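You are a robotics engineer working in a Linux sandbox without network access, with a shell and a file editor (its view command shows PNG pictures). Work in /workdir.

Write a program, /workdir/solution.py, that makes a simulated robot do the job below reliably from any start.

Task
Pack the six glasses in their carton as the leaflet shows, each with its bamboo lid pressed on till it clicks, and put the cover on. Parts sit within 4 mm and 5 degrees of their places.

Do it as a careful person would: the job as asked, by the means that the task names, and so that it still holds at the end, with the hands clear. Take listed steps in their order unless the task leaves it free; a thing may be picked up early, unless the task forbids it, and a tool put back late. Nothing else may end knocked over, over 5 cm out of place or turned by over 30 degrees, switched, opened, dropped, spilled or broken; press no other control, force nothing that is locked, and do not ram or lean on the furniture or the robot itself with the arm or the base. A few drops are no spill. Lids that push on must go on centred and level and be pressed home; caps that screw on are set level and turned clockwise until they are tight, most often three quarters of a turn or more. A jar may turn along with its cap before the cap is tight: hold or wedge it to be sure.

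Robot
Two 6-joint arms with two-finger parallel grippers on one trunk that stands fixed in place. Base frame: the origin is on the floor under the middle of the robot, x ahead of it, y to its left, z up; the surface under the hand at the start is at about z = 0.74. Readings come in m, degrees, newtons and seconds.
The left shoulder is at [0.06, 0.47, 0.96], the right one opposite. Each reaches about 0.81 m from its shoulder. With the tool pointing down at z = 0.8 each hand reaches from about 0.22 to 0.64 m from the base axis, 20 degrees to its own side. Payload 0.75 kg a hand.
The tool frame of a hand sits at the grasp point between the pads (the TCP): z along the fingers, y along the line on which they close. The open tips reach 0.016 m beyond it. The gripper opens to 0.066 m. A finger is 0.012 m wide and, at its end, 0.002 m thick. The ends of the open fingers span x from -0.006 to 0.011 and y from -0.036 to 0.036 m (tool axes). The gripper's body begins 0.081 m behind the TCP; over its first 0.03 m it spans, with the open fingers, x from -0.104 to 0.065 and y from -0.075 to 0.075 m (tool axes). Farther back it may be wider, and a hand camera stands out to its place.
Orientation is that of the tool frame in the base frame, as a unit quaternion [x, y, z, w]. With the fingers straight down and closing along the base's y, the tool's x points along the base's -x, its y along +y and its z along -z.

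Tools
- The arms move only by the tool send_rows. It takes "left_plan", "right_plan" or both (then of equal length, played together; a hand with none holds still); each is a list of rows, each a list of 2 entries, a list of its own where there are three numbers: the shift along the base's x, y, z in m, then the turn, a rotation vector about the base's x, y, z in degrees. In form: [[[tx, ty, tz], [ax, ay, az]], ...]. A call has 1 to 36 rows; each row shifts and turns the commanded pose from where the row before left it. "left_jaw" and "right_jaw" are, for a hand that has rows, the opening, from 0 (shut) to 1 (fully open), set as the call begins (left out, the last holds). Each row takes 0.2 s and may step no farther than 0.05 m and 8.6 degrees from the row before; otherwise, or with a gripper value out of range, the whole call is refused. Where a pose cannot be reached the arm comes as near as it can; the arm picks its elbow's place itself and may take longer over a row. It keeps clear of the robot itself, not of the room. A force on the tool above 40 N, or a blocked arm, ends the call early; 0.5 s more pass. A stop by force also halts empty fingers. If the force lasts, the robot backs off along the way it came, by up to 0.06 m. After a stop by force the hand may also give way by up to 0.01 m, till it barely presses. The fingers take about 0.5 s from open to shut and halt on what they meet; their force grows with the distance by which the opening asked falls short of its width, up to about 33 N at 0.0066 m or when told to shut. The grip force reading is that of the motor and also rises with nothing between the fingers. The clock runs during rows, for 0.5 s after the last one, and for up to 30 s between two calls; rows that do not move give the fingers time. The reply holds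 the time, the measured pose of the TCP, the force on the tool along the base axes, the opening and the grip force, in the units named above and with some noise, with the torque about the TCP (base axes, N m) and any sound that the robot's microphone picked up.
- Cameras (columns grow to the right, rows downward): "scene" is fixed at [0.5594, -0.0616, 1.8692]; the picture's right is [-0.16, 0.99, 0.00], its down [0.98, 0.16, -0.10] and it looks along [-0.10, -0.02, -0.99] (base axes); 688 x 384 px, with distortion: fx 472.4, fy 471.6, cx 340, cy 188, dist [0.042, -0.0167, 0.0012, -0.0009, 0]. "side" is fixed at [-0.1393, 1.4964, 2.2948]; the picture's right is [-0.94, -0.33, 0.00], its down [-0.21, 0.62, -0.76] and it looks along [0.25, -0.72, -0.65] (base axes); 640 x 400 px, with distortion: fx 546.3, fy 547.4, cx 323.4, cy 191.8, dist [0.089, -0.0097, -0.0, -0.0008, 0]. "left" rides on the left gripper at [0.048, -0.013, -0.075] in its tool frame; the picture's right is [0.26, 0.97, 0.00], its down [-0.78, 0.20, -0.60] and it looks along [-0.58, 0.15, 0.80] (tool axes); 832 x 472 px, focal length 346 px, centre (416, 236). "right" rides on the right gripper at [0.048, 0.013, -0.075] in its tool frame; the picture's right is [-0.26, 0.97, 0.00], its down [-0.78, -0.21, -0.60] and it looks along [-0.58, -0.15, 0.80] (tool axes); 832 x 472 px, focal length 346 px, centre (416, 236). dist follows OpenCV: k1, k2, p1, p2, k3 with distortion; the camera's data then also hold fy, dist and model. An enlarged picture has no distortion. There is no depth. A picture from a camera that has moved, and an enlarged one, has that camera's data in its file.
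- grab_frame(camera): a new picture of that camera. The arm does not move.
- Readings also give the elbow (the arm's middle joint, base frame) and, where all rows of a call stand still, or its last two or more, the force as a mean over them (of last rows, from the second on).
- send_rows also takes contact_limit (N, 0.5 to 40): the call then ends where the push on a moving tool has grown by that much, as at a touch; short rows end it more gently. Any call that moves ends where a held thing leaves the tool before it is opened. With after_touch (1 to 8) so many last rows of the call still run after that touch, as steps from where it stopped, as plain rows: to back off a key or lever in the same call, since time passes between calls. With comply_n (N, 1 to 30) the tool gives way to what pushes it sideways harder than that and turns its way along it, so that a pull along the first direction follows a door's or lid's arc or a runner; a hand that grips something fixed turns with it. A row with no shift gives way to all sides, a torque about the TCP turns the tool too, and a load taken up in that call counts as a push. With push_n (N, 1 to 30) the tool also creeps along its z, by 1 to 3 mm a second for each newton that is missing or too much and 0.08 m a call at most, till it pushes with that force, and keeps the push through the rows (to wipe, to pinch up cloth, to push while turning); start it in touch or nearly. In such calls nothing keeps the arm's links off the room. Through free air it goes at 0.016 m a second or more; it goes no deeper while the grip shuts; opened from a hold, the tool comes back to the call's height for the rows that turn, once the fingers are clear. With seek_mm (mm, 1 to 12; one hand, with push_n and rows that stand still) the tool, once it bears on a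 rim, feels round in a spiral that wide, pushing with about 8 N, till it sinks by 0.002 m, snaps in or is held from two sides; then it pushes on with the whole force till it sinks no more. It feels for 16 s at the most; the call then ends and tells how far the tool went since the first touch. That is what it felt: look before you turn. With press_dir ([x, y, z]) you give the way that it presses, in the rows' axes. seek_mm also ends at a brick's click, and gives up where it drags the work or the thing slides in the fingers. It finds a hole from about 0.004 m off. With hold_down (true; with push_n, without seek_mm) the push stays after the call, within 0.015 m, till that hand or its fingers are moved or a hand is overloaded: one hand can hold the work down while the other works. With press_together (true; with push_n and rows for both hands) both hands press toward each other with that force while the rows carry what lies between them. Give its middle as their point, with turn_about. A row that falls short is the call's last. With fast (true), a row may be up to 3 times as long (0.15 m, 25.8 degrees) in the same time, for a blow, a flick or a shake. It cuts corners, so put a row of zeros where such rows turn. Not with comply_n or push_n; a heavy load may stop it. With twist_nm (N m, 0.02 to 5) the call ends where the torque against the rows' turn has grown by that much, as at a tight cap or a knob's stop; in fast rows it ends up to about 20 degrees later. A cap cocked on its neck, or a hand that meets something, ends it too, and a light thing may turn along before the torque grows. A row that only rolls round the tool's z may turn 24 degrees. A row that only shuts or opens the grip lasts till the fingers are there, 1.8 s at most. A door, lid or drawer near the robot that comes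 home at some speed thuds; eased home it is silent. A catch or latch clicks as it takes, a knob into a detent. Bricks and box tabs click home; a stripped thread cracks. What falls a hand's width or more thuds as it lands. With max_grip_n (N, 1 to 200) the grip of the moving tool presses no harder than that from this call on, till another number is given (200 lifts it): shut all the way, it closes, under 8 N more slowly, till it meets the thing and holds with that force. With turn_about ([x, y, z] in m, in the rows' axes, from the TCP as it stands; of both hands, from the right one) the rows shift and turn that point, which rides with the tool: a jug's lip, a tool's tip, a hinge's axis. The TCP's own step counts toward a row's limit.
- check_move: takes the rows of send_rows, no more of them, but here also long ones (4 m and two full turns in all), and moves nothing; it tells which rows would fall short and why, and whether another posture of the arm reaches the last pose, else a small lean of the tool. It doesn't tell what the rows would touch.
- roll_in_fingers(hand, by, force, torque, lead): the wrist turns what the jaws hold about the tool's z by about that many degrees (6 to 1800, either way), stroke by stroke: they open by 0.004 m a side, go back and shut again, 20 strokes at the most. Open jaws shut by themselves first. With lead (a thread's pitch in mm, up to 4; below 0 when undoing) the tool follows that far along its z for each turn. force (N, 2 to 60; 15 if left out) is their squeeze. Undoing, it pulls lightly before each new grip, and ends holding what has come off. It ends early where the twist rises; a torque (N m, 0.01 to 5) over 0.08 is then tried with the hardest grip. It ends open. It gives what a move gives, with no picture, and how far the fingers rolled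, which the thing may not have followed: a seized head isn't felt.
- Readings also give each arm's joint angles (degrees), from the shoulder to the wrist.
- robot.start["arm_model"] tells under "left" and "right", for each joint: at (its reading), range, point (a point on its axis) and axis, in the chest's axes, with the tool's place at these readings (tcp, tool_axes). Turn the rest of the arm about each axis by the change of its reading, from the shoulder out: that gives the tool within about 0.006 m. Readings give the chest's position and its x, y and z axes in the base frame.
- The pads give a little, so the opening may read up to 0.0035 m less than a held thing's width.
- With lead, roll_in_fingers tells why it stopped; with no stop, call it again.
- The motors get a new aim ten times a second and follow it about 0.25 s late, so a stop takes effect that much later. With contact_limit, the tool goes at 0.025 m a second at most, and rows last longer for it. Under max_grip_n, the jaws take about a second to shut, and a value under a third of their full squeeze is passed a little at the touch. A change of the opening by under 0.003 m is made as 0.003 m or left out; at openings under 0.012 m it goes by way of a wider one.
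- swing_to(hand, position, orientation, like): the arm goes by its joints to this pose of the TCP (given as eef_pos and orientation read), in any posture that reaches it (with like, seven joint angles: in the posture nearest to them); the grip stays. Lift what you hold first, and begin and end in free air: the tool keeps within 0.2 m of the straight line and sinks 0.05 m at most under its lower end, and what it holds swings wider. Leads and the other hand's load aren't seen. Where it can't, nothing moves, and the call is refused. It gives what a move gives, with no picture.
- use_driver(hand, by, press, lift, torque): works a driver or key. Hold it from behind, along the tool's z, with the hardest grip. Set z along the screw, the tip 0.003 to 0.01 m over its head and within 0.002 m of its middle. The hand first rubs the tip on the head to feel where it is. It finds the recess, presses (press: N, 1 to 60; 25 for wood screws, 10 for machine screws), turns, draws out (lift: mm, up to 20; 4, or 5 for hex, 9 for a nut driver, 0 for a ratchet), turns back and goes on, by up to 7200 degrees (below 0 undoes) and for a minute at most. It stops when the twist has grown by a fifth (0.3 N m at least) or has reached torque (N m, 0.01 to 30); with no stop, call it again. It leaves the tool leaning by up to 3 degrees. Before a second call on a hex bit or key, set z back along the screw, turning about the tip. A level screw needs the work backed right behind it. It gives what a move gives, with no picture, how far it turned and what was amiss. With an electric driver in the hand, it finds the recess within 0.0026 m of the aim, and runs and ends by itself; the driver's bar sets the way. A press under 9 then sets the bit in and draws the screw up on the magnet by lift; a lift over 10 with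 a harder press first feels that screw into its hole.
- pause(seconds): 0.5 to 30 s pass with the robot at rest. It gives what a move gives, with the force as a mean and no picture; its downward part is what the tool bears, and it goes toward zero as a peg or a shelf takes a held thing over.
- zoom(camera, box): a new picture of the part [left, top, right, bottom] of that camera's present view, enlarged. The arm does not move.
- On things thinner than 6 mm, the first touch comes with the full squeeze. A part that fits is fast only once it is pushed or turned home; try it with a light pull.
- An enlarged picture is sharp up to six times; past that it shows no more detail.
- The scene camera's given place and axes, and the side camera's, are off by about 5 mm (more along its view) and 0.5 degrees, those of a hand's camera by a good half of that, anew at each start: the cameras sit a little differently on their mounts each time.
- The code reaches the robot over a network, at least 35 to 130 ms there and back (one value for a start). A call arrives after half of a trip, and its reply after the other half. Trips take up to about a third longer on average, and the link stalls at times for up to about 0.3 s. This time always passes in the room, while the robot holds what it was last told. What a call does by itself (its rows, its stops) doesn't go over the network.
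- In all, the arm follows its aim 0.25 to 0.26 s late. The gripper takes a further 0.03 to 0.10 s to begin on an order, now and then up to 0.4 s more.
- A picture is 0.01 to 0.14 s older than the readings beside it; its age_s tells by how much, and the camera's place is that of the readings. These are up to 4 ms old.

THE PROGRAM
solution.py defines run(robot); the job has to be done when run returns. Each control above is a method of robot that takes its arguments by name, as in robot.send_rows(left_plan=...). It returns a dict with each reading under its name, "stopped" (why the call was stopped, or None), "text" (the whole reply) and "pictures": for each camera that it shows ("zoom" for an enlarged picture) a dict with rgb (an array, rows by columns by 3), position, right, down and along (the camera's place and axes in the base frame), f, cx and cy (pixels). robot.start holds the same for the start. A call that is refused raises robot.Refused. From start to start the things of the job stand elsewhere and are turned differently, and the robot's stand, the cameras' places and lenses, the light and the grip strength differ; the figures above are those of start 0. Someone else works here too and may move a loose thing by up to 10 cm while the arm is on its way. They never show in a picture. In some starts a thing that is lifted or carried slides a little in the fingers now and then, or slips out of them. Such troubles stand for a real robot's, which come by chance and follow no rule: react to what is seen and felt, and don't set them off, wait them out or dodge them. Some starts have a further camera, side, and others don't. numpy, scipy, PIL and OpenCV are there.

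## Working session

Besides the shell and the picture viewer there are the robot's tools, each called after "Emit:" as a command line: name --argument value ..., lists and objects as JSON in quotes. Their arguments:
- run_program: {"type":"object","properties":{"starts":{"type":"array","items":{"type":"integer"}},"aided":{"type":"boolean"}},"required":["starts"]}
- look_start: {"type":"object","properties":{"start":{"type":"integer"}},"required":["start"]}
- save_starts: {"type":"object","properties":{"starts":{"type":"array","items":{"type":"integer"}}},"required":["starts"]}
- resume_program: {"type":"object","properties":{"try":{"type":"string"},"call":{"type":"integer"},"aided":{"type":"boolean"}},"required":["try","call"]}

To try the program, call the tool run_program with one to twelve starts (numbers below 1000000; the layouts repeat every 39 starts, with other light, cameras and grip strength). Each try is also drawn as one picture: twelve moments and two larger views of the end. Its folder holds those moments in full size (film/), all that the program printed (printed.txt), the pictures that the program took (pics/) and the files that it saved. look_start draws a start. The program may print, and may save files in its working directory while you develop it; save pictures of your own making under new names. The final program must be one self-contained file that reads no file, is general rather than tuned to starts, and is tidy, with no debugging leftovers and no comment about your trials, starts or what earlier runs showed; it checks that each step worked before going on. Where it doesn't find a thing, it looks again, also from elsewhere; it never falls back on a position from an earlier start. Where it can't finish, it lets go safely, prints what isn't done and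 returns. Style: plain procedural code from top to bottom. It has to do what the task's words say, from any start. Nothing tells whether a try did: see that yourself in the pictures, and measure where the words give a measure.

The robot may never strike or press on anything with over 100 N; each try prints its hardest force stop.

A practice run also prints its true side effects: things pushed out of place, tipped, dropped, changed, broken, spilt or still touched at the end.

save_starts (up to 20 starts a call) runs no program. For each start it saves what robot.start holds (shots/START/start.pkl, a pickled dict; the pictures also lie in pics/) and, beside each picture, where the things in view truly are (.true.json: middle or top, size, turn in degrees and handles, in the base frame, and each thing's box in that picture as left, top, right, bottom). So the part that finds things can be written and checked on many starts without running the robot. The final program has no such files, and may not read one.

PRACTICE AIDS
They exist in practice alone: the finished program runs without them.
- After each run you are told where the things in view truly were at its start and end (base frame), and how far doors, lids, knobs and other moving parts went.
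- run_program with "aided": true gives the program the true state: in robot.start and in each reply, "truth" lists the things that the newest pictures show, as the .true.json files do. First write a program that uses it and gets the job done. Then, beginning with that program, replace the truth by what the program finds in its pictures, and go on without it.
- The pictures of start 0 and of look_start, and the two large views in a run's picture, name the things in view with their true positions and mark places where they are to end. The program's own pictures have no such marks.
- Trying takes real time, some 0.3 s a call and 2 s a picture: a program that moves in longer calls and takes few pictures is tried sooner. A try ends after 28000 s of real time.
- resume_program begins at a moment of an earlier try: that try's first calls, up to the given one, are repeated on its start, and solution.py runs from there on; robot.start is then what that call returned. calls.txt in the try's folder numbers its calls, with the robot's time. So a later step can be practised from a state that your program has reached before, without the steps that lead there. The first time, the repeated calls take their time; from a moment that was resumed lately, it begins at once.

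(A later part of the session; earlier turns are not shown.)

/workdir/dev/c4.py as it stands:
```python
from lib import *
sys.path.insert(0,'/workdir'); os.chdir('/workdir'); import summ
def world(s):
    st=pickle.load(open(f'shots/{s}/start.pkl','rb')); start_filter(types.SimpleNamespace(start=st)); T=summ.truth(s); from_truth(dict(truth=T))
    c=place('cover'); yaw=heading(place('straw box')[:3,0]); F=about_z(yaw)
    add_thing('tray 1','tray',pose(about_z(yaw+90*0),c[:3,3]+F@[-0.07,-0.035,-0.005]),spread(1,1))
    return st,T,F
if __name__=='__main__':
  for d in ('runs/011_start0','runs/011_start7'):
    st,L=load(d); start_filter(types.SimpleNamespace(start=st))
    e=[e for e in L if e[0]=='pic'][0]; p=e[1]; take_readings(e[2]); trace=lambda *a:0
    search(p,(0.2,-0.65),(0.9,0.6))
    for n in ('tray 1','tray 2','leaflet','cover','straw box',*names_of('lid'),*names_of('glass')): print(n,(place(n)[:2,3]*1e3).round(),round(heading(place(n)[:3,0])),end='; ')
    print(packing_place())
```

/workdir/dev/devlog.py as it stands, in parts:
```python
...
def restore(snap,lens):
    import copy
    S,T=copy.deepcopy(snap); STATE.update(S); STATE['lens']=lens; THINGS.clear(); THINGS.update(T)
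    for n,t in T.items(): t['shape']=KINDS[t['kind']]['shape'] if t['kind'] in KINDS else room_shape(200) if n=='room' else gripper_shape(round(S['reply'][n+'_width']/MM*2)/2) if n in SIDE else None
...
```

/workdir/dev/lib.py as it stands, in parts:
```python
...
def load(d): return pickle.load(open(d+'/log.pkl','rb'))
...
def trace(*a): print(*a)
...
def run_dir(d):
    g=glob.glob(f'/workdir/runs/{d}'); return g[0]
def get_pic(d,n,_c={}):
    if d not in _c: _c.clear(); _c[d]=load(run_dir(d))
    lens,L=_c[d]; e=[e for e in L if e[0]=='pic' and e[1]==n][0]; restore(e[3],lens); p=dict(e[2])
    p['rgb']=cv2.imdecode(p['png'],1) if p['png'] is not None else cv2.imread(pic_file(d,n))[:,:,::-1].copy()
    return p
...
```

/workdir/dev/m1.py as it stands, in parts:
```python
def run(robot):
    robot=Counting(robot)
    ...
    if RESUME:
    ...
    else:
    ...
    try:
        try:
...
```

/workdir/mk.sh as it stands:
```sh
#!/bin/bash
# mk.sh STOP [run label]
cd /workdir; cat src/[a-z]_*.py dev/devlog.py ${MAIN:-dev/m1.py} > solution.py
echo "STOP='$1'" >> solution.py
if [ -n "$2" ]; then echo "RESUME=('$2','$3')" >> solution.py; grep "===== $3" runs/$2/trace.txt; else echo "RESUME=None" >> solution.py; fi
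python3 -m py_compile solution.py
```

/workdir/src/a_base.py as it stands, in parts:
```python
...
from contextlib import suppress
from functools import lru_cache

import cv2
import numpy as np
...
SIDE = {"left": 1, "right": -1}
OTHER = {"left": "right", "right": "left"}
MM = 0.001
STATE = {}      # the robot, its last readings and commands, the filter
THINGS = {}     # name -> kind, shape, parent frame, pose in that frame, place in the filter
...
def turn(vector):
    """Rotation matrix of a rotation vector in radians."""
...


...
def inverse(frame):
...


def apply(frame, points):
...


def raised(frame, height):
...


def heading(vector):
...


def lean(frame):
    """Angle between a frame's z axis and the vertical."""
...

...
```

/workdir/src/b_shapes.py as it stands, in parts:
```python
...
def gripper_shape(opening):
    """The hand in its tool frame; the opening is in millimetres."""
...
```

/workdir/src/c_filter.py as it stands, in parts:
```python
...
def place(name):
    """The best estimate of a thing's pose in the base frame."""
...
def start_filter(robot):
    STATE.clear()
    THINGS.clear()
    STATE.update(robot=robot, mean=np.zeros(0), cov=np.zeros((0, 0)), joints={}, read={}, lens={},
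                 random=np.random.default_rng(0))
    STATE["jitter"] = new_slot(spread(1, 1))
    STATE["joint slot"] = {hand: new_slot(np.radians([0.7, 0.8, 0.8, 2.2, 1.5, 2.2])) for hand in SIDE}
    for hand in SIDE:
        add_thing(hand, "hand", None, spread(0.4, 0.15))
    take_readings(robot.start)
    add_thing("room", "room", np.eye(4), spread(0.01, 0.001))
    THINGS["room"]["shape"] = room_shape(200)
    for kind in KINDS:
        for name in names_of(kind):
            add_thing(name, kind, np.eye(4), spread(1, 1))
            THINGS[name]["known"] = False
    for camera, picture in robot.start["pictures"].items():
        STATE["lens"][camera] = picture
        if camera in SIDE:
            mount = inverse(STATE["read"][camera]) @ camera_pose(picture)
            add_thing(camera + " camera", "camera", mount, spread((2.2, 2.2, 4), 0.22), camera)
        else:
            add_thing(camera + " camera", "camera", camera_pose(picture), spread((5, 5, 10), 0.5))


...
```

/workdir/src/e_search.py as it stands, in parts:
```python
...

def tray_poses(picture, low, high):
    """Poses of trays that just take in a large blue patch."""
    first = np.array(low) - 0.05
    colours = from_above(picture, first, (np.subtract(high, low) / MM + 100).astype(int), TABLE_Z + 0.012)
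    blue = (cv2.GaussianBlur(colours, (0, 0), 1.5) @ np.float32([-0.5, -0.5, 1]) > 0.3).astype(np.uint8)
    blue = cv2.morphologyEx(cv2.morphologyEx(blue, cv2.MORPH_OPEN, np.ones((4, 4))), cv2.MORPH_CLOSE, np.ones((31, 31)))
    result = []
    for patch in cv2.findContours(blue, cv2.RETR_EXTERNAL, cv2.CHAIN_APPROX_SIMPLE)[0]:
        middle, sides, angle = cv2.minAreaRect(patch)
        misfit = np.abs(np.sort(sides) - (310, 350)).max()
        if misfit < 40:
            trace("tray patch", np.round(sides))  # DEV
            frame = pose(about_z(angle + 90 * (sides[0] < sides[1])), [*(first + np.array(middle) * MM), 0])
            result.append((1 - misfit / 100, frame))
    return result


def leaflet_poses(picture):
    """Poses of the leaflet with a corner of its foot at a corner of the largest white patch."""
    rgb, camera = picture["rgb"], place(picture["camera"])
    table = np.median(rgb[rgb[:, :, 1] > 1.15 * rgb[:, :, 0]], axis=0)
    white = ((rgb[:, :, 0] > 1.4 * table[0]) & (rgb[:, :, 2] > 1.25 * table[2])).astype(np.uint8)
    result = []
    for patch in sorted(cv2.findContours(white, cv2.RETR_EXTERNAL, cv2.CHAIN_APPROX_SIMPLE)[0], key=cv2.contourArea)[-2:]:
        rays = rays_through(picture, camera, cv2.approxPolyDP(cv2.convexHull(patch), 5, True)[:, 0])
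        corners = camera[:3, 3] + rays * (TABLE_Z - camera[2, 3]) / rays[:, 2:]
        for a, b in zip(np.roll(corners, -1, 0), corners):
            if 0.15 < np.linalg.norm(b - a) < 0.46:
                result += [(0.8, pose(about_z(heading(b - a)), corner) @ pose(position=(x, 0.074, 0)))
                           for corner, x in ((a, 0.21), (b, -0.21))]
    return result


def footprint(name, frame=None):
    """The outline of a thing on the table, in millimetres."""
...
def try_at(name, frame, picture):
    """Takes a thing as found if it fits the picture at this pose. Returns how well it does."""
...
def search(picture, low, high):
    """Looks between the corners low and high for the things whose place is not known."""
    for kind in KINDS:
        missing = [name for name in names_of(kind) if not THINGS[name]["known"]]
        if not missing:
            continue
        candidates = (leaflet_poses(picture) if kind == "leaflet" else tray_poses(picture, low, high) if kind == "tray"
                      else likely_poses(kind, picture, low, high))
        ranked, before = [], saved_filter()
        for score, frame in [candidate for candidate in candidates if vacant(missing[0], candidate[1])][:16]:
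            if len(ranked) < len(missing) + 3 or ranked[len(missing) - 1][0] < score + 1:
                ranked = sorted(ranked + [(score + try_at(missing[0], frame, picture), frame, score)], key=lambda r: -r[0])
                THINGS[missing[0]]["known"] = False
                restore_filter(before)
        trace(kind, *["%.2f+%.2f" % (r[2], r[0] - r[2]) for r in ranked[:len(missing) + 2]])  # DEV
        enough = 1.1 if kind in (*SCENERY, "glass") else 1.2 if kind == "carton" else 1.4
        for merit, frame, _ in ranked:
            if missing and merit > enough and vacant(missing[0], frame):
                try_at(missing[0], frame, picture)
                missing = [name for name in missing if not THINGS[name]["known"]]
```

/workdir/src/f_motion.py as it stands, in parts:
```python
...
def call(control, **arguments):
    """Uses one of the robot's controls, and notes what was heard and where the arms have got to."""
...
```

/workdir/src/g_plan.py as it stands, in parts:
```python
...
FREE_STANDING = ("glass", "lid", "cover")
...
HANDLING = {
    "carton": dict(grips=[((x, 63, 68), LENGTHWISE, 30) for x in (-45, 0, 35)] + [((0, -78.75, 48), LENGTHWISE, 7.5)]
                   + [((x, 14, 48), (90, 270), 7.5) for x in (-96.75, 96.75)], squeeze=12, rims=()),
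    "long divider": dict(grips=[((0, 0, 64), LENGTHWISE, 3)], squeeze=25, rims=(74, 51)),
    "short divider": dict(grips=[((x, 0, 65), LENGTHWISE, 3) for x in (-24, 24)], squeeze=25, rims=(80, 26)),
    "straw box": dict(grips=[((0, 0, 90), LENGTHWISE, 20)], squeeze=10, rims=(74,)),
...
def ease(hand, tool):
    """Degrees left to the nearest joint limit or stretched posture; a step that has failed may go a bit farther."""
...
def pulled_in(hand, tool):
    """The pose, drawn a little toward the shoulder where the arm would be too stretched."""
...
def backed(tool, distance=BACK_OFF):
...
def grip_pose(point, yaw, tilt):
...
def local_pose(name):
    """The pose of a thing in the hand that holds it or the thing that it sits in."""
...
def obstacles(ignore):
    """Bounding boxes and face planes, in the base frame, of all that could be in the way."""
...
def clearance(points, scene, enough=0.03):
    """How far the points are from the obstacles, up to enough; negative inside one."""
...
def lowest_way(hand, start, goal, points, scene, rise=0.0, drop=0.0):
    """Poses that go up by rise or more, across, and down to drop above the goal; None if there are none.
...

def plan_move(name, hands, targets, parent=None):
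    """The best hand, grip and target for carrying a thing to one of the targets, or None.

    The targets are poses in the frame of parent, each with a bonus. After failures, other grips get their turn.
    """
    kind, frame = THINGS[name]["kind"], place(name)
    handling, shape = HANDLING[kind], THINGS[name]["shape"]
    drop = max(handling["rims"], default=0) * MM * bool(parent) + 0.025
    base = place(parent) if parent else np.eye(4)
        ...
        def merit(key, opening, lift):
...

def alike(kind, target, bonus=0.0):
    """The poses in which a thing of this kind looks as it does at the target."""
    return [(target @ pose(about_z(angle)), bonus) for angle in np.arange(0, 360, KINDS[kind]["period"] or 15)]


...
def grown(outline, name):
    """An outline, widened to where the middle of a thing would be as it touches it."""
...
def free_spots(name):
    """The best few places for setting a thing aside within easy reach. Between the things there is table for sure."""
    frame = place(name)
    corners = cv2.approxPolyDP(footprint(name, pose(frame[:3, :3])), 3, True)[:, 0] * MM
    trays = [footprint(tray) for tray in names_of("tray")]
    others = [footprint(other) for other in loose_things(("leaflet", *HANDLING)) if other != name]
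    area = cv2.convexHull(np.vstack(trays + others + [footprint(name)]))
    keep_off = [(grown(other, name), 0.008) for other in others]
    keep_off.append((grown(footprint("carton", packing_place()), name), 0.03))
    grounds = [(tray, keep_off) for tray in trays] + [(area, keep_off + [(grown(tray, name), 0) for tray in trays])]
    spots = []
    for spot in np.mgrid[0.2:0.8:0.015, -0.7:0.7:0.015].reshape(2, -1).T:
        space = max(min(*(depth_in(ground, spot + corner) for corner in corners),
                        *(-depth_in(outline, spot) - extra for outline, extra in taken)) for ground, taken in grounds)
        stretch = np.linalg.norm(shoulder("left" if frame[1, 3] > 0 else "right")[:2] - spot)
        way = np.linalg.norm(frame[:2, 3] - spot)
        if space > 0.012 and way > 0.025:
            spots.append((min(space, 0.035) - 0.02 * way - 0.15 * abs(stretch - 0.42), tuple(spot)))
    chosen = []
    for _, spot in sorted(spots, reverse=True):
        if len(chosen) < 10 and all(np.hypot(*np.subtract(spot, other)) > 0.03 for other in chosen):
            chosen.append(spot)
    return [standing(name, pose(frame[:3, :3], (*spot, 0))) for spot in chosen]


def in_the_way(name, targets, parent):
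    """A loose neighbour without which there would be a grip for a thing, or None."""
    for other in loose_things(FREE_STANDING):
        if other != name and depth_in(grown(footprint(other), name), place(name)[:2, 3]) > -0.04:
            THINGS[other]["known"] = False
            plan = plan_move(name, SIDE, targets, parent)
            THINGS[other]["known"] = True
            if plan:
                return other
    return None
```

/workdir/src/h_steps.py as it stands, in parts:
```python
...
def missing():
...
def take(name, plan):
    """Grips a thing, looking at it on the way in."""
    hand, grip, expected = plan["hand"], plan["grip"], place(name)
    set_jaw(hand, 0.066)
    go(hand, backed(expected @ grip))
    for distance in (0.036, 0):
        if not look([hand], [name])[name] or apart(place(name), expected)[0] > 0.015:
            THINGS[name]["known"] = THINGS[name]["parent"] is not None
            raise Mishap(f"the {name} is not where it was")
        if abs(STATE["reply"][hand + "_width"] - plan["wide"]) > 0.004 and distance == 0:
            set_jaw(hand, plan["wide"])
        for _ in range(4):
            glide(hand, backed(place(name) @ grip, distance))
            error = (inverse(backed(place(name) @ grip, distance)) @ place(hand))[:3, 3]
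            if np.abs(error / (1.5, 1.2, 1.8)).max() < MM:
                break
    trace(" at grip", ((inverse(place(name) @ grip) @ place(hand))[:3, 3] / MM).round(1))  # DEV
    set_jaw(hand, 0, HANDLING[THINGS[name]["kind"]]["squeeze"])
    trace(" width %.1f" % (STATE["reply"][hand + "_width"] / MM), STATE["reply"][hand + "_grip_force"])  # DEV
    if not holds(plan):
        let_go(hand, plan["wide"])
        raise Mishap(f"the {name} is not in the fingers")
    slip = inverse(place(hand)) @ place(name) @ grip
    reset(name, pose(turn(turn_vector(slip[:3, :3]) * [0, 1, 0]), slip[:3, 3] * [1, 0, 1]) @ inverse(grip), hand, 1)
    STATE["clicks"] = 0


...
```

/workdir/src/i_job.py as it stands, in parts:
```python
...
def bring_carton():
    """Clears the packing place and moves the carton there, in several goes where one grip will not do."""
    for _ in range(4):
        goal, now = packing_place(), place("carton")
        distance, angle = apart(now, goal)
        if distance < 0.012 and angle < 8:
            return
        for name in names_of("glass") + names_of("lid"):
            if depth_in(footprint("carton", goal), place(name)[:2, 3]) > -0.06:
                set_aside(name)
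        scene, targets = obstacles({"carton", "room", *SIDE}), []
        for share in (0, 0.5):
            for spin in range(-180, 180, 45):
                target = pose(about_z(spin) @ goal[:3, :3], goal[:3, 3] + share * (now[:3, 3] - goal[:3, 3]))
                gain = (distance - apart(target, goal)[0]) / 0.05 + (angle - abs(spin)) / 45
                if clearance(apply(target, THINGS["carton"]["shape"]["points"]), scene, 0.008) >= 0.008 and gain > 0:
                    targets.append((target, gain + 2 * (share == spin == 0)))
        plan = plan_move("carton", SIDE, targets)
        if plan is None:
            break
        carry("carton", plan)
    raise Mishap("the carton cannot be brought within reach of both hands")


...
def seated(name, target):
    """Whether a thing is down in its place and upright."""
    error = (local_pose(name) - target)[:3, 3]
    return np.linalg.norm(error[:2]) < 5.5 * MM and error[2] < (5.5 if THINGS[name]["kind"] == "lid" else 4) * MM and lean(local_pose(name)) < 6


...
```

View /workdir/v/a.png

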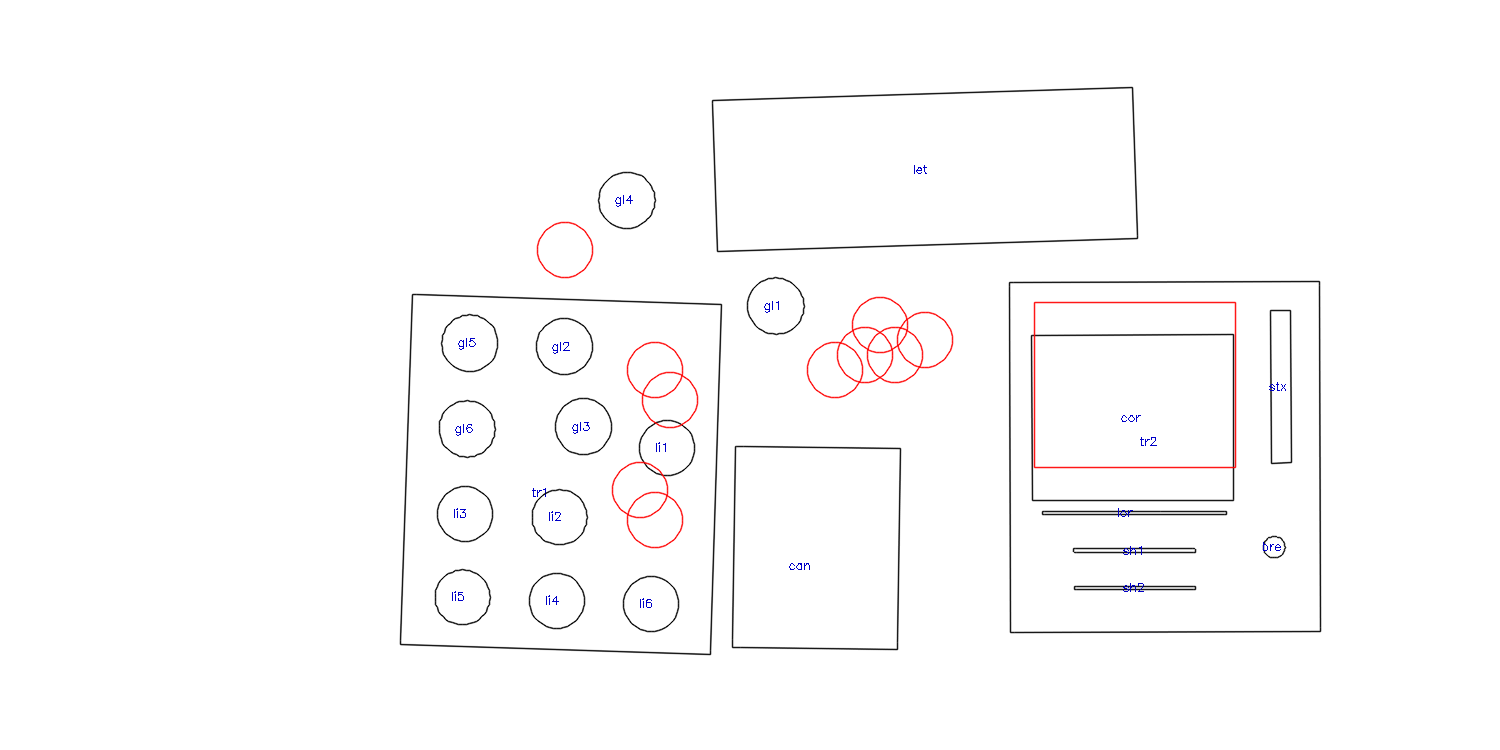

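```bash
cd /workdir/dev; (OMP_NUM_THREADS=1 python3 c5.py $(seq 0 19) > /tmp/c5a.txt 2>&1 &) ; OMP_NUM_THREADS=1 python3 c5.py $(seq 20 38) > /tmp/c5b.txt 2>&1; sleep 20; cat /tmp/c5a.txt /tmp/c5b.txt | cut -c1-260
```

```text
0  [ 0.35 -0.08] 5s caR0/6.5 | loR0/1.8 shR0/1.7 shR10/1.7 stR0/1.8 brR0/1.8 glL30/0.7 glL30/0.7 glL10/1.1 glL20/0.4 glL30/0.7 glL50/-0. glL50/-0. glL10/1.3 liR10/0.5 liL20/0.4 liL10/0.5 liL10/0.4 liL10/0.5 liL0/0.6 coR0/1.8
1  [ 0.36 -0.05] 4s caR0/8.3 | loR0/1.7 shR10/1.7 shR10/1.8 stR0/1.8 brR0/1.8 glL30/0.7 glL30/0.7 glL0/1.3 glL10/0.7 glL20/0.7 glL20/1.2 liL20/0.4 liL10/0.5 liL0/0.6 liL10/0.5 liL10/0.5 liL0/0.6 coR0/1.8
2  [0.32 0.01] 6s liL0/1.0 caR10/11. | loR10/1.7 shR10/1.7 shR10/1.7 stR0/1.7 brR0/1.8 glL10/1.1 glL30/0.6 glL0/1.3 glL0/1.3 glL20/0.7 glL30/0.5 liL10/0.5 liL0/0.6 liL10/0.5 liL0/0.6 liL0/0.6 liL0/0.6 coR10/1.7
3  [0.35 0.01] 4s caL10/8.8 | loR20/1.5 shR10/1.7 shR10/1.7 stR0/1.7 brR0/1.8 glL10/1.1 glL30/0.6 glL0/1.3 glL0/1.3 glL20/0.7 glL20/0.9 liL10/0.5 liL0/0.6 liL0/0.6 liL0/0.6 liL0/0.6 liL0/0.6 coR20/1.6
4  [0.35 0.01] 4s caR0/7.3 | loR20/1.6 shR10/1.7 shR10/1.7 stR0/1.7 brR0/1.8 glL10/1.1 glL30/0.6 glL0/1.3 glL10/1.2 glL20/0.7 glL20/0.8 liL10/0.5 liL0/0.6 liL0/0.6 liL0/0.6 liL0/0.6 liL0/0.6 coR10/1.6
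5  [ 0.41 -0.08] 5s liL10/0.8 caR10/9.1 | loR0/1.7 shR10/1.7 shR10/1.8 stR0/1.7 brR0/1.8 glL40/0.4 glL30/0.6 glL20/0.9 glL30/0.1 glL30/0.6 glL50/-0. glL50/-0. glL10/1.2 liR20/0.2 liL30/0.2 liL10/0.5 liL20/0.3 liL20/0.4 liL10/0.5 coR0/1.8
6  [ 0.45 -0.07] 5s caR0/4.7 caR0/7.1 | loR10/1.6 shR20/1.6 shR10/1.7 stR10/1.7 brR0/1.8 glL40/0.1 glL40/0.6 glL20/0.9 glL30/0.0 glL40/0.4 glL30/0.7 glL40/0.2 glL40/0.6 glL10/1.2 liL40/-0. liL30/0.2 liL20/0.4 liL30/0.2 liL20/0.4 liL10/0.5 coR10/1.7
7  [0.35 0.01] 4s caR0/6.8 | loR20/1.6 shR10/1.7 shR10/1.7 stR0/1.7 brR0/1.8 glL10/1.1 glL30/0.6 glL0/1.3 glL0/1.3 glL20/0.7 glL20/1.2 liL10/0.5 liL0/0.6 liL0/0.6 liL0/0.6 liL0/0.6 liL0/0.6 coR20/1.6
8  [0.4  0.01] 4s caR0/6.2 | loR20/1.1 shR20/1.5 shR10/1.7 stR0/1.7 brR0/1.8 glL20/0.9 glL30/0.6 glL0/1.3 glL10/0.7 glL20/0.7 glL10/1.3 liL20/0.4 liL10/0.5 liL0/0.6 liL10/0.5 liL0/0.6 liL0/0.6 coR30/1.4
9  [ 0.36 -0.  ] 6s liL10/0.8 caR20/7.7 | loR10/1.6 shR10/1.7 shR10/1.7 stR0/1.7 brR0/1.8 glL20/0.9 glL30/0.7 glL0/1.3 glL10/1.2 glL30/0.2 glL40/0.2 glL40/0.7 glL10/1.3 liL10/0.5 liL0/0.6 liL0/0.6 liL0/0.6 liL0/0.6 liL0/0.6 coR10/1.7
10  [ 0.4  -0.05] 4s caR0/7.3 | loR10/1.7 shR10/1.7 shR10/1.7 stR0/1.7 brR0/1.8 glL30/0.6 glL30/0.7 glL10/1.1 glL20/0.4 glL30/0.7 glL20/1.2 liL30/0.2 liL20/0.4 liL10/0.5 liL20/0.4 liL10/0.5 liL0/0.6 coR10/1.7
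11  [0.4  0.01] 5s caL0/6.9 | loR20/1.1 shR20/1.4 shR10/1.7 stR0/1.7 brR0/1.8 glL20/0.9 glL30/0.7 glL0/1.3 glL10/0.7 glL20/0.7 glL50/-0. glL50/-0. glL10/1.3 liL20/0.4 liL10/0.5 liL0/0.6 liL10/0.5 liL0/0.6 liL0/0.6 coR30/1.4
12  [ 0.36 -0.02] 4s caR0/6.8 | loR10/1.7 shR10/1.7 shR10/1.7 stR0/1.7 brR0/1.8 glL20/0.9 glL30/0.7 glL0/1.3 glL20/1.1 glL20/0.7 glL30/0.5 liL20/0.4 liL10/0.5 liL0/0.6 liL0/0.5 liL0/0.6 liL0/0.6 coR10/1.7
13  [ 0.31 -0.01] 7s liL0/0.9 caR20/9.0 | loR0/1.7 shR10/1.7 shR10/1.8 stR0/1.8 brR0/1.8 glL10/1.1 glL30/0.6 glL0/1.3 glL10/1.2 glL20/0.7 glL40/0.1 glL40/0.5 glL10/1.3 liL10/0.5 liL10/0.5 liL10/0.5 liL0/0.6 liL0/0.6 liL0/0.6 coR0/1.8
14  [0.4  0.01] 5s caR40/6.2 caR0/4.7 | loR20/1.2 shR20/1.5 shR10/1.7 stR0/1.7 brR0/1.8 glL20/0.9 glL30/0.7 glL0/1.3 glL10/0.7 glL20/0.7 glL40/0.1 glL40/0.6 glL10/1.3 liL20/0.4 liL10/0.5 liL0/0.6 liL10/0.5 liL0/0.6 liL0/0.6 coR30/1.4
15  [ 0.4  -0.06] 5s caR10/9.0 | loR0/1.7 shR10/1.7 shR10/1.7 stR0/1.7 brR0/1.8 glL40/0.6 glL30/0.6 glL10/1.1 glL20/0.3 glL20/0.7 glL50/-0. glL50/-0. glL10/1.3 liL30/0.2 liL20/0.4 liL10/0.5 liL20/0.4 liL10/0.4 liL0/0.6 coR0/1.7
16  [ 0.35 -0.02] 5s caR20/8.8 | loR10/1.7 shR10/1.7 shR10/1.7 stR0/1.8 brR0/1.8 glL20/0.9 glL30/0.7 glL0/1.3 glL0/1.3 glL20/0.7 glL40/0.1 glL40/0.3 glL10/1.3 liL10/0.5 liL10/0.5 liL0/0.6 liL0/0.6 liL0/0.6 liL0/0.6 coR10/1.7
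17  [ 0.35 -0.01] 6s liL10/0.8 caR0/7.4 | loR10/1.7 shR10/1.7 shR10/1.7 stR0/1.7 brR0/1.8 glL20/0.9 glL30/0.7 glL0/1.3 glL0/1.2 glL20/0.7 glL30/0.6 liL10/0.5 liL10/0.5 liL0/0.6 liL0/0.6 liL0/0.6 liL0/0.6 coR10/1.7
18  [0.32 0.01] 6s liL0/0.8 caL10/8.8 | loR10/1.7 shR10/1.7 shR10/1.7 stR0/1.7 brR0/1.8 glL10/1.1 glL30/0.6 glL0/1.3 glL0/1.3 glL20/0.7 glL10/1.3 liL10/0.5 liL0/0.6 liL10/0.5 liL0/0.6 liL0/0.6 liL0/0.6 coR10/1.7
19  [ 0.35 -0.07] 5s caR0/6.9 | loR0/1.7 shR10/1.7 shR10/1.8 stR0/1.8 brR0/1.8 glL30/0.7 glL30/0.7 glL10/1.1 glL10/0.6 glL20/0.7 glL50/-0. glL50/-0. glL10/1.3 liR10/0.4 liL20/0.4 liL10/0.5 liL10/0.5 liL10/0.5 liL0/0.6 coR0/1.8
20  [ 0.36 -0.04] 5s caR0/6.8 | loR0/1.7 shR10/1.7 shR10/1.8 stR0/1.8 brR0/1.8 glL20/0.9 glL30/0.7 glL0/1.3 glL10/0.7 glL20/0.7 glL40/0.2 glL40/0.7 glL10/1.3 liL20/0.4 liL10/0.5 liL0/0.6 liL10/0.5 liL0/0.6 liL0/0.6 coR0/1.8
21  [0.35 0.01] 4s caL10/8.3 | loR20/1.6 shR10/1.7 shR10/1.7 stR0/1.7 brR0/1.8 glL10/1.1 glL30/0.6 glL0/1.3 glL0/1.3 glL20/0.7 glL30/0.5 liL10/0.5 liL0/0.6 liL0/0.6 liL0/0.6 liL0/0.6 liL0/0.6 coR20/1.6
22  [ 0.33 -0.07] 5s liL10/0.8 caR0/9.6 | loR0/1.8 shR10/1.7 shR0/1.7 stR0/1.8 brR0/1.8 glL30/0.7 glL30/0.7 glL0/1.3 glL30/0.5 glL20/0.7 glL10/1.3 liR10/0.4 liL20/0.4 liL0/0.6 liL10/0.5 liL10/0.5 liL0/0.6 coR0/1.8
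23  [0.41 0.01] 4s caR30/5.4 caR0/4.7 | loR20/1.1 shR20/1.4 shR10/1.7 stR0/1.7 brR0/1.8 glL20/0.9 glL30/0.7 glL0/1.3 glL10/0.7 glL20/0.7 glL20/1.2 liL20/0.4 liL10/0.5 liL0/0.6 liL10/0.5 liL0/0.6 liL0/0.6 coR30/1.4
24  [ 0.35 -0.06] 4s caR0/8.7 | loR0/1.7 shR10/1.7 shR10/1.8 stR0/1.8 brR0/1.8 glL30/0.7 glL30/0.7 glL0/1.2 glL10/0.7 glL20/0.7 glL30/1.0 liL20/0.4 liL20/0.4 liL0/0.6 liL10/0.5 liL10/0.5 liL0/0.6 coR0/1.8
25  [ 0.35 -0.03] 8s liL30/0.2 caR0/8.2 | loR0/1.7 shR10/1.7 shR10/1.8 stR0/1.8 brR0/1.8 glL20/0.9 glL30/0.7 glL0/1.2 glL10/0.7 glR40/0.5 glL50/-0. glL50/0.0 glL20/0.7 glR40/0.2 glR40/0.7 glR0/1.3 liL20/0.4 liL10/0.5 liL0/0.6 liL10/0.5 liL0/0.6 liL30/0.1 coR0/
26  [ 0.41 -0.03] 4s caR10/8.3 | loR10/1.6 shR10/1.7 shR10/1.7 stR0/1.7 brR0/1.8 glL30/0.6 glL30/0.7 glL10/1.1 glL20/0.3 glL20/0.7 glL10/1.3 liL30/0.2 liL20/0.4 liL10/0.5 liL10/0.5 liL10/0.5 liL0/0.6 coR10/1.7
27  [ 0.45 -0.  ] 4s caR10/6.5 | loR30/0.8 shR30/1.0 shR20/1.6 stR10/1.6 brR0/1.8 glL30/0.6 glL30/0.7 glL10/1.1 glL30/0.0 glL30/0.7 glL20/1.2 liL30/0.2 liL20/0.4 liL10/0.5 liL20/0.4 liL10/0.5 liL0/0.6 coR30/1.2
28  [0.36 0.01] 6s glL10/1.8 caR20/6.6 | loR20/1.5 shR10/1.7 shR10/1.7 stR0/1.7 brR0/1.8 glL10/1.1 glL30/0.6 glL0/1.3 glL0/1.3 glL20/0.7 glL30/0.5 liL10/0.5 liL0/0.6 liL0/0.6 liL0/0.6 liL0/0.6 liL0/0.6 coR20/1.6
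29  [ 0.4  -0.04] 5s caR0/9.3 | loR10/1.7 shR10/1.7 shR10/1.7 stR0/1.7 brR0/1.8 glL30/0.6 glL30/0.7 glL10/1.1 glL20/0.3 glL20/0.7 glL50/-0. glL50/-0. glL10/1.3 liL30/0.2 liL20/0.4 liL10/0.5 liL10/0.5 liL10/0.5 liL0/0.6 coR10/1.7
30  [ 0.36 -0.  ] 5s caR0/5.1 | loR10/1.6 shR10/1.7 shR10/1.7 stR0/1.7 brR0/1.8 glL20/0.9 glL30/0.7 glL0/1.3 glL0/1.3 glL20/0.7 glL40/0.2 glL40/0.7 glL10/1.3 liL10/0.5 liL0/0.6 liL0/0.6 liL0/0.6 liL0/0.6 liL0/0.6 coR10/1.7
31  [0.32 0.01] 5s liL0/1.0 caL30/9.2 | loR10/1.7 shR10/1.7 shR10/1.7 stR0/1.7 brR0/1.8 glL10/1.1 glL30/0.6 glL0/1.3 glL0/1.3 glL20/0.7 glL10/1.3 liL10/0.5 liL0/0.6 liL0/0.5 liL0/0.6 liL0/0.6 liL0/0.6 coR10/1.7
32  [ 0.35 -0.01] 5s caR20/8.6 | loR10/1.7 shR10/1.7 shR10/1.7 stR0/1.7 brR0/1.8 glL20/0.9 glL30/0.7 glL0/1.3 glL0/1.3 glL20/0.7 glL50/-0. glL50/-0. glL10/1.3 liL10/0.5 liL10/0.5 liL0/0.6 liL0/0.6 liL0/0.6 liL0/0.6 coR10/1.7
33  [0.4  0.01] 4s caR0/5.7 | loR20/1.2 shR20/1.5 shR10/1.7 stR0/1.7 brR0/1.8 glL20/0.9 glL30/0.7 glL0/1.3 glL10/0.6 glL20/0.7 glL10/1.3 liL20/0.4 liL10/0.5 liL0/0.6 liL10/0.5 liL0/0.6 liL0/0.6 coR30/1.4
34  [0.4 0. ] 6s liL10/0.8 caR10/7.5 | loR20/1.3 shR20/1.6 shR10/1.7 stR0/1.7 brR0/1.8 glL20/0.9 glL30/0.7 glL0/1.3 glL10/0.7 glL20/0.7 glL40/-0. glL40/-0. glL10/1.3 liL20/0.4 liL10/0.5 liL0/0.6 liL10/0.5 liL0/0.6 liL0/0.6 coR20/1.6
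35  [0.4  0.01] 5s caR10/7.9 | loR20/1.0 shR20/1.5 shR10/1.7 stR0/1.5 brR0/1.8 glL20/0.9 glL30/0.6 glL0/1.3 glL10/0.7 glL20/0.7 glL40/-0. glL40/0.1 glL10/1.3 liL20/0.4 liL10/0.5 liL0/0.6 liL10/0.5 liL0/0.6 liL0/0.6 coR30/1.4
36  [0.35 0.01] 4s caR0/7.5 | loR20/1.6 shR10/1.7 shR10/1.7 stR0/1.7 brR0/1.8 glL10/1.1 glL30/0.6 glL0/1.3 glL0/1.3 glL20/0.7 glL30/0.5 liL10/0.5 liL0/0.6 liL0/0.6 liL0/0.6 liL0/0.6 liL0/0.6 coR20/1.6
37  [0.4  0.01] 4s caR0/7.2 | loR20/1.1 shR20/1.4 shR10/1.7 stR0/1.7 brR0/1.8 glL20/0.9 glL30/0.7 glL0/1.3 glL10/0.6 glL20/0.7 glL10/1.3 liL20/0.4 liL10/0.5 liL0/0.6 liL10/0.5 liL0/0.6 liL0/0.6 coR30/1.4
38  [ 0.35 -0.03] 5s liL10/0.8 caR0/7.8 | loR0/1.7 shR10/1.7 shR10/1.8 stR0/1.8 brR0/1.8 glL20/0.9 glL30/0.7 glL0/1.3 glL10/0.7 glL20/0.7 glL30/0.3 liL20/0.4 liL10/0.5 liL0/0.6 liL10/0.5 liL0/0.6 liL0/0.6 coR0/1.8
```

```bash
cd /workdir; python3 - <<'E'
def sub(f,a,b):
    s=open(f).read(); assert s.count(a)==1,(f,a,s.count(a)); open(f,'w').write(s.replace(a,b))
sub('src/g_plan.py','''    keep_off = [(grown(other, name), 0.008) for other in others]
''','''    keep_off = [(grown(other, name), 0.008) for other in others + STATE["holders"]]
''')
sub('src/h_steps.py','''    slip = inverse(place(hand)) @ place(name) @ grip
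''','''    if THINGS[name]["kind"] not in (*FREE_STANDING, "carton") and not THINGS[name]["parent"]:
        STATE["holders"].append(footprint(name))        # what kept it upright stays on the tray
    slip = inverse(place(hand)) @ place(name) @ grip
''')
sub('src/c_filter.py','''joints={}, read={}, lens={},
''','''joints={}, read={}, lens={}, holders=[],
''')
sub('dev/devlog.py',"STATE.update(S); STATE['lens']=lens;","STATE.update({'holders':[],**S}); STATE['lens']=lens;")
E
./mk.sh short0 031_start103 long
```

```text
  79   120 ===== long
```

Emit:
resume_program --try "031_start103" --call 79

```text
start 103: the program ran to its end; ended at 210 s after 66 calls; force stops 0; side effects: none; picture: runs/032_start103/film.png
truly, at the start (base frame, m): six-cell carton middle [0.443, -0.126, 0.779], turned -97.0 degrees; small can glass middle [0.471, 0.284, 0.801], turned 88.0 degrees; small can glass middle [0.472, 0.167, 0.801], turned -93.0 degrees; small can glass middle [0.594, -0.026, 0.796], turned -3.0 degrees; small can glass middle [0.557, 0.281, 0.801], turned -152.0 degrees; small can glass middle [0.553, 0.186, 0.801], turned -112.0 degrees; small can glass middle [0.7, 0.123, 0.796], turned 13.0 degrees; long divider middle [0.385, -0.385, 0.785], turned -90.0 degrees; short divider middle [0.347, -0.385, 0.785], turned -90.0 degrees; short divider middle [0.309, -0.385, 0.785], turned -90.0 degrees; straw box middle [0.51, -0.532, 0.795], turned 0.0 degrees; brush tube middle [0.35, -0.525, 0.801], turned 90.0 degrees; carton cover middle [0.51, -0.38, 0.796], turned -90.0 degrees; small bamboo lid middle [0.385, 0.287, 0.753], turned 88.0 degrees; small bamboo lid middle [0.381, 0.192, 0.753], turned 143.0 degrees; small bamboo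 lid middle [0.45, 0.084, 0.753], turned 151.0 degrees
truly, at the end (base frame, m): six-cell carton middle [0.35, -0.067, 0.779], turned 179.0 degrees; small can glass middle [0.471, 0.284, 0.801], turned 88.0 degrees; small can glass middle [0.472, 0.167, 0.801], turned -93.0 degrees; small can glass middle [0.594, -0.026, 0.796], turned -3.0 degrees; small can glass middle [0.557, 0.281, 0.801], turned -152.0 degrees; small can glass middle [0.553, 0.186, 0.801], turned -112.0 degrees; small can glass middle [0.7, 0.123, 0.796], turned 13.0 degrees; long divider middle [0.35, -0.054, 0.784], turned -1.0 degrees; short divider middle [0.347, -0.385, 0.785], turned -90.0 degrees; short divider middle [0.309, -0.385, 0.785], turned -90.0 degrees; straw box middle [0.51, -0.532, 0.795], turned 0.0 degrees; brush tube middle [0.35, -0.525, 0.801], turned 90.0 degrees; carton cover middle [0.513, -0.385, 0.796], turned -90.0 degrees; small bamboo lid middle [0.385, 0.287, 0.753], turned 88.0 degrees; small bamboo lid middle [0.381, 0.192, 0.753], turned 143.0 degrees; small bamboo lid middle [0.45, 0.084, 0.753], turned 151.0 degrees
cpu 4 calls 145
```

```bash
cd /workdir; cat > fin.sh <<'E'
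#!/bin/bash
# builds the final file
cd /workdir; python3 - <<'P'
import glob
parts=[''.join(l for l in open(f) if '# DEV' not in l).strip('\n') for f in sorted(glob.glob('src/[a-z]_*.py'))]
open('final.py','w').write('\n\n\n'.join(parts)+'\n')
P
python3 -m py_compile final.py; wc -l final.py; awk 'length>120{print FILENAME":"FNR": "length}' final.py
E
chmod +x fin.sh; ./fin.sh; python3 -m pyflakes final.py 2>&1 | head; python3 - <<'E'
import ast,re
s=open('/workdir/final.py').read(); t=ast.parse(s)
for n in t.body:
    names=[n.name] if isinstance(n,(ast.FunctionDef,ast.ClassDef)) else [x.id for x in getattr(n,'targets',[]) if isinstance(x,ast.Name)]
    for k in names:
        if len(re.findall(r'\b'+k+r'\b',s))<2: print('unused',k)
E
grep -n "trace\|note(" final.py; awk 'length>120' final.py
```

```text
1722 final.py
final.py:790: 122
final.py:852: 123
final.py:992: 121
final.py:1065: 122
final.py:1120: 123
final.py:1133: 124
final.py:1415: 121
final.py:1528: 123
final.py:1639: 144
python3.13: No module named pyflakes
unused run
    for patch in sorted(cv2.findContours(white, cv2.RETR_EXTERNAL, cv2.CHAIN_APPROX_SIMPLE)[0], key=cv2.contourArea)[-2:]:
                ranked = sorted(ranked + [(score + try_at(missing[0], frame, picture), frame, score)], key=lambda r: -r[0])
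    call("send_rows", **{hand + "_plan": [[[0, 0, 0], [0, 0, 0]]], hand + "_jaw": float(np.clip(opening / 0.066, 0, 1))},
    for index in np.flatnonzero(((boxes[:, 0] < points.max(0) + enough) & (boxes[:, 1] > points.min(0) - enough)).all(1)):
                    if taking <= 0 or clearance(apply(frame @ grip, gripper_shape(wide)["points"]), itself, 0.003) < 0.003:
        if lowest_way(plan["hand"], frame @ plan["grip"], base @ plan["target"] @ plan["grip"], points, scene, 0.035, drop):
    """Lifts a thing that is held up to this height over its target. A glass is twisted, lest it drag a divider along."""
    if not plan["parent"] or STATE["failures"] or clearance(reaching, obstacles(set(THINGS) - {OTHER[hand]}), 0.05) < 0.05:
    return np.linalg.norm(error[:2]) < 5.5 * MM and error[2] < (5.5 if THINGS[name]["kind"] == "lid" else 4) * MM and lean(local_pose(name)) < 6
```

```bash
cd /workdir; python3 - <<'E'
def sub(f,a,b):
    s=open(f).read(); assert s.count(a)==1,(f,a,s.count(a)); open(f,'w').write(s.replace(a,b))
sub('src/e_search.py','''    result = []
    for patch in sorted(cv2.findContours(white, cv2.RETR_EXTERNAL, cv2.CHAIN_APPROX_SIMPLE)[0], key=cv2.contourArea)[-2:]:
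''','''    result = []
    for patch in sorted(patches(white), key=cv2.contourArea)[-2:]:
''')
sub('src/e_search.py','''    for patch in cv2.findContours(blue, cv2.RETR_EXTERNAL, cv2.CHAIN_APPROX_SIMPLE)[0]:
''','''    for patch in patches(blue):
''')
sub('src/e_search.py','''def tray_poses(''','''def patches(mask):
    return cv2.findContours(mask, cv2.RETR_EXTERNAL, cv2.CHAIN_APPROX_SIMPLE)[0]


def tray_poses(''')
sub('src/e_search.py','''at a corner of the largest white patch."""''','''at a corner of a large white patch."""''')
sub('src/e_search.py','''                ranked = sorted(ranked + [(score + try_at(missing[0], frame, picture), frame, score)], key=lambda r: -r[0])
''','''                ranked.append((score + try_at(missing[0], frame, picture), frame))
                ranked.sort(key=lambda entry: -entry[0])
''')
sub('src/e_search.py','''        trace(kind, *["%.2f+%.2f" % (r[2], r[0] - r[2]) for r in ranked[:len(missing) + 2]])  # DEV
''','''        trace(kind, *["%.2f" % r[0] for r in ranked[:len(missing) + 2]])  # DEV
''')
sub('src/e_search.py','for merit, frame, _ in ranked:','for merit, frame in ranked:')
sub('src/f_motion.py','''    call("send_rows", **{hand + "_plan": [[[0, 0, 0], [0, 0, 0]]], hand + "_jaw": float(np.clip(opening / 0.066, 0, 1))},
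         max_grip_n=force)
''','''    jaw = float(np.clip(opening / 0.066, 0, 1))
    call("send_rows", **{hand + "_plan": [[[0, 0, 0], [0, 0, 0]]], hand + "_jaw": jaw}, max_grip_n=force)
''')
sub('src/g_plan.py','''    for index in np.flatnonzero(((boxes[:, 0] < points.max(0) + enough) & (boxes[:, 1] > points.min(0) - enough)).all(1)):
''','''    close = ((boxes[:, 0] < points.max(0) + enough) & (boxes[:, 1] > points.min(0) - enough)).all(1)
    for index in np.flatnonzero(close):
''')
s=open('src/g_plan.py').read(); i=s.index('def plan_move'); j=s.index('def alike')
s=s[:i]+'''def merit(hand, tool, opening, lift, scene):
    """How well a hand reaches a pose and can rise from it by lift, and how much room it has there; good above zero."""
    slack = min(ease(hand, tool), ease(hand, backed(tool)), ease(hand, raised(tool, lift - 0.02)) + 2,
                ease(hand, pulled_in(hand, raised(tool, lift))) + 4) / 20
    if slack <= 0:
        return slack
    space = (clearance(apply(tool, gripper_shape(opening)["points"]), scene, 0.012) - MM) / 0.008
    return min(slack, space, 1) * (1 + 0.1 * min(slack, 2) + 0.1 * space)


def plan_move(name, targets, parent=None):
    """The best hand, grip and target for carrying a thing to one of the targets, or None.

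    The targets are poses in the frame of parent, each with a bonus. After failures, other grips get their turn.
    """
    handling, frame = HANDLING[THINGS[name]["kind"]], place(name)
    drop = max(handling["rims"], default=0) * MM * bool(parent) + 0.025
    base = place(parent) if parent else np.eye(4)
    scene, itself = obstacles({name, *SIDE}), obstacles(set(THINGS) - {name})
    options, leaving = [], {}
    for hand, (point, yaws, width), tilt in product(SIDE, handling["grips"], range(0, 70, 10)):
        wide, narrow = min(width + 16, 66), min(width + 6, 66)
        for grip in [grip_pose(np.array(point) * MM, yaw, tilt) for yaw in yaws]:
            taking = merit(hand, frame @ grip, wide, 0.04, scene)
            if taking <= 0 or clearance(apply(frame @ grip, gripper_shape(wide)["points"]), itself) < 0.003:
                continue
            whim = 0.2 * STATE["failures"] * STATE["random"].random()
            for target, bonus in targets:
                tool = base @ target @ grip
                key = (hand, narrow, *tool.round(5).flat)
                if key not in leaving:
                    leaving[key] = merit(hand, tool, narrow, drop, scene)
                if leaving[key] > 0:
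                    score = min(taking, leaving[key]) + 0.2 * (taking + leaving[key]) - (tilt / 55) ** 2 + bonus
                    options.append((score + whim, dict(
                        hand=hand, grip=grip, tilt=tilt, width=width * MM, wide=wide * MM, narrow=narrow * MM,
                        parent=parent, target=target, drop=drop, aim=np.zeros(2))))
    for score, plan in sorted(options, key=lambda option: -option[0])[:12]:
        grip = plan["grip"]
        points = np.vstack([gripper_shape(plan["width"] / MM)["points"],
                            apply(inverse(grip), THINGS[name]["shape"]["points"])])
        if lowest_way(plan["hand"], frame @ grip, base @ plan["target"] @ grip, points, scene, 0.035, drop):
            trace("plan", name, plan["hand"], "tilt", plan["tilt"], "score %.2f" % score,  # DEV
                  "yaw %.0f" % (heading((frame @ plan["grip"])[:3, 1]) - 90),  # DEV
                  "to %.0f" % (heading((base @ plan["target"] @ plan["grip"])[:3, 1]) - 90))  # DEV
            return plan
    return None


'''+s[j:]
s=s.replace('plan_move(name, SIDE, targets, parent)','plan_move(name, targets, parent)')
open('src/g_plan.py','w').write(s)
s=open('src/i_job.py').read()
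s=s.replace('plan_move(name, SIDE, ','plan_move(name, ').replace('plan_move("carton", SIDE, ','plan_move("carton", ')
open('src/i_job.py','w').write(s)
sub('src/a_base.py','from functools import lru_cache\n','from functools import lru_cache\nfrom itertools import product\n')
sub('src/h_steps.py','''    """Lifts a thing that is held up to this height over its target. A glass is twisted, lest it drag a divider along."""
''','''    """Lifts a thing that has caught to this height over its target. A glass is twisted, lest it drag a divider up."""
''')
sub('src/h_steps.py','''    if not plan["parent"] or STATE["failures"] or clearance(reaching, obstacles(set(THINGS) - {OTHER[hand]}), 0.05) < 0.05:
''','''    crowded = clearance(reaching, obstacles(set(THINGS) - {OTHER[hand]}), 0.05) < 0.05
    if crowded or STATE["failures"] or not plan["parent"]:
''')
sub('src/i_job.py','''    error = (local_pose(name) - target)[:3, 3]
    return np.linalg.norm(error[:2]) < 5.5 * MM and error[2] < (5.5 if THINGS[name]["kind"] == "lid" else 4) * MM and lean(local_pose(name)) < 6
''','''    error = (local_pose(name) - target)[:3, 3] / MM
    proud = 5.5 if THINGS[name]["kind"] == "lid" else 4
    return np.linalg.norm(error[:2]) < 5.5 and error[2] < proud and lean(local_pose(name)) < 6
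''')
E
./fin.sh; grep -n "plan_move(" src/*.py | grep -v "def "; cd dev; OMP_NUM_THREADS=1 python3 c5.py 0 6 25 28 | cut -c1-260
```

```text
1729 final.py
src/g_plan.py:215:            plan = plan_move(name, targets, parent)
src/i_job.py:22:    plan = plan_move(name, targets)
src/i_job.py:45:        plan = plan_move("carton", targets)
src/i_job.py:77:        plan = plan_move(name, alike(kind, target), parent)
src/i_job.py:101:        plan = plan or plan_move(name, alike(kind, target), parent)
0  [ 0.35 -0.08] 5s caR0/6.5 | loR0/1.8 shR0/1.7 shR10/1.7 stR0/1.8 brR0/1.8 glL30/0.7 glL30/0.7 glL10/1.1 glL20/0.4 glL30/0.7 glL50/-0. glL50/-0. glL10/1.3 liR10/0.5 liL20/0.4 liL10/0.5 liL10/0.4 liL10/0.5 liL0/0.6 coR0/1.8
6  [ 0.45 -0.07] 5s caR0/4.7 caR0/7.1 | loR10/1.6 shR20/1.6 shR10/1.7 stR10/1.7 brR0/1.8 glL40/0.1 glL40/0.6 glL20/0.9 glL30/0.0 glL40/0.4 glL30/0.7 glL40/0.2 glL40/0.6 glL10/1.2 liL40/-0. liL30/0.2 liL20/0.4 liL30/0.2 liL20/0.4 liL10/0.5 coR10/1.7
25  [ 0.35 -0.03] 8s liL30/0.2 caR0/8.2 | loR0/1.7 shR10/1.7 shR10/1.8 stR0/1.8 brR0/1.8 glL20/0.9 glL30/0.7 glL0/1.2 glL10/0.7 glR40/0.5 glL50/-0. glL50/0.0 glL20/0.7 glR40/0.2 glR40/0.7 glR0/1.3 liL20/0.4 liL10/0.5 liL0/0.6 liL10/0.5 liL0/0.6 liL30/0.1 coR0/
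28  [0.36 0.01] 5s glL10/1.8 caR20/6.6 | loR20/1.5 shR10/1.7 shR10/1.7 stR0/1.7 brR0/1.8 glL10/1.1 glL30/0.6 glL0/1.3 glL0/1.3 glL20/0.7 glL30/0.5 liL10/0.5 liL0/0.6 liL0/0.6 liL0/0.6 liL0/0.6 liL0/0.6 coR20/1.6
```

```bash
cd /workdir/dev; cat > t7.py <<'E'
from lib import *
import lib
lib.trace=lambda *a:0
for d in sys.argv[1:]:
    d=os.path.basename(d); lens,L=load(run_dir(d)); n=[e[1] for e in L if e[0]=='pic'][0]
    p=get_pic(d,n); t=time.time(); search(p,(0.2,-0.7),(0.85,0.62)); print(d,missing(),THINGS['leaflet']['known'],'%.1fs'%(time.time()-t),flush=True)
E
OMP_NUM_THREADS=1 python3 t7.py /workdir/runs/031_start*; cd ..; ./mk.sh none
```

```text
031_start103 [] True 13.5s
031_start50 [] True 13.6s
031_start53 [] True 13.1s
031_start62 [] True 13.0s
031_start66 [] True 12.3s
031_start68 [] True 12.5s
031_start73 [] True 12.5s
031_start78 [] True 11.4s
031_start79 [] True 10.9s
031_start83 [] True 12.0s
031_start84 [] True 11.7s
031_start93 [] True 11.5s
```

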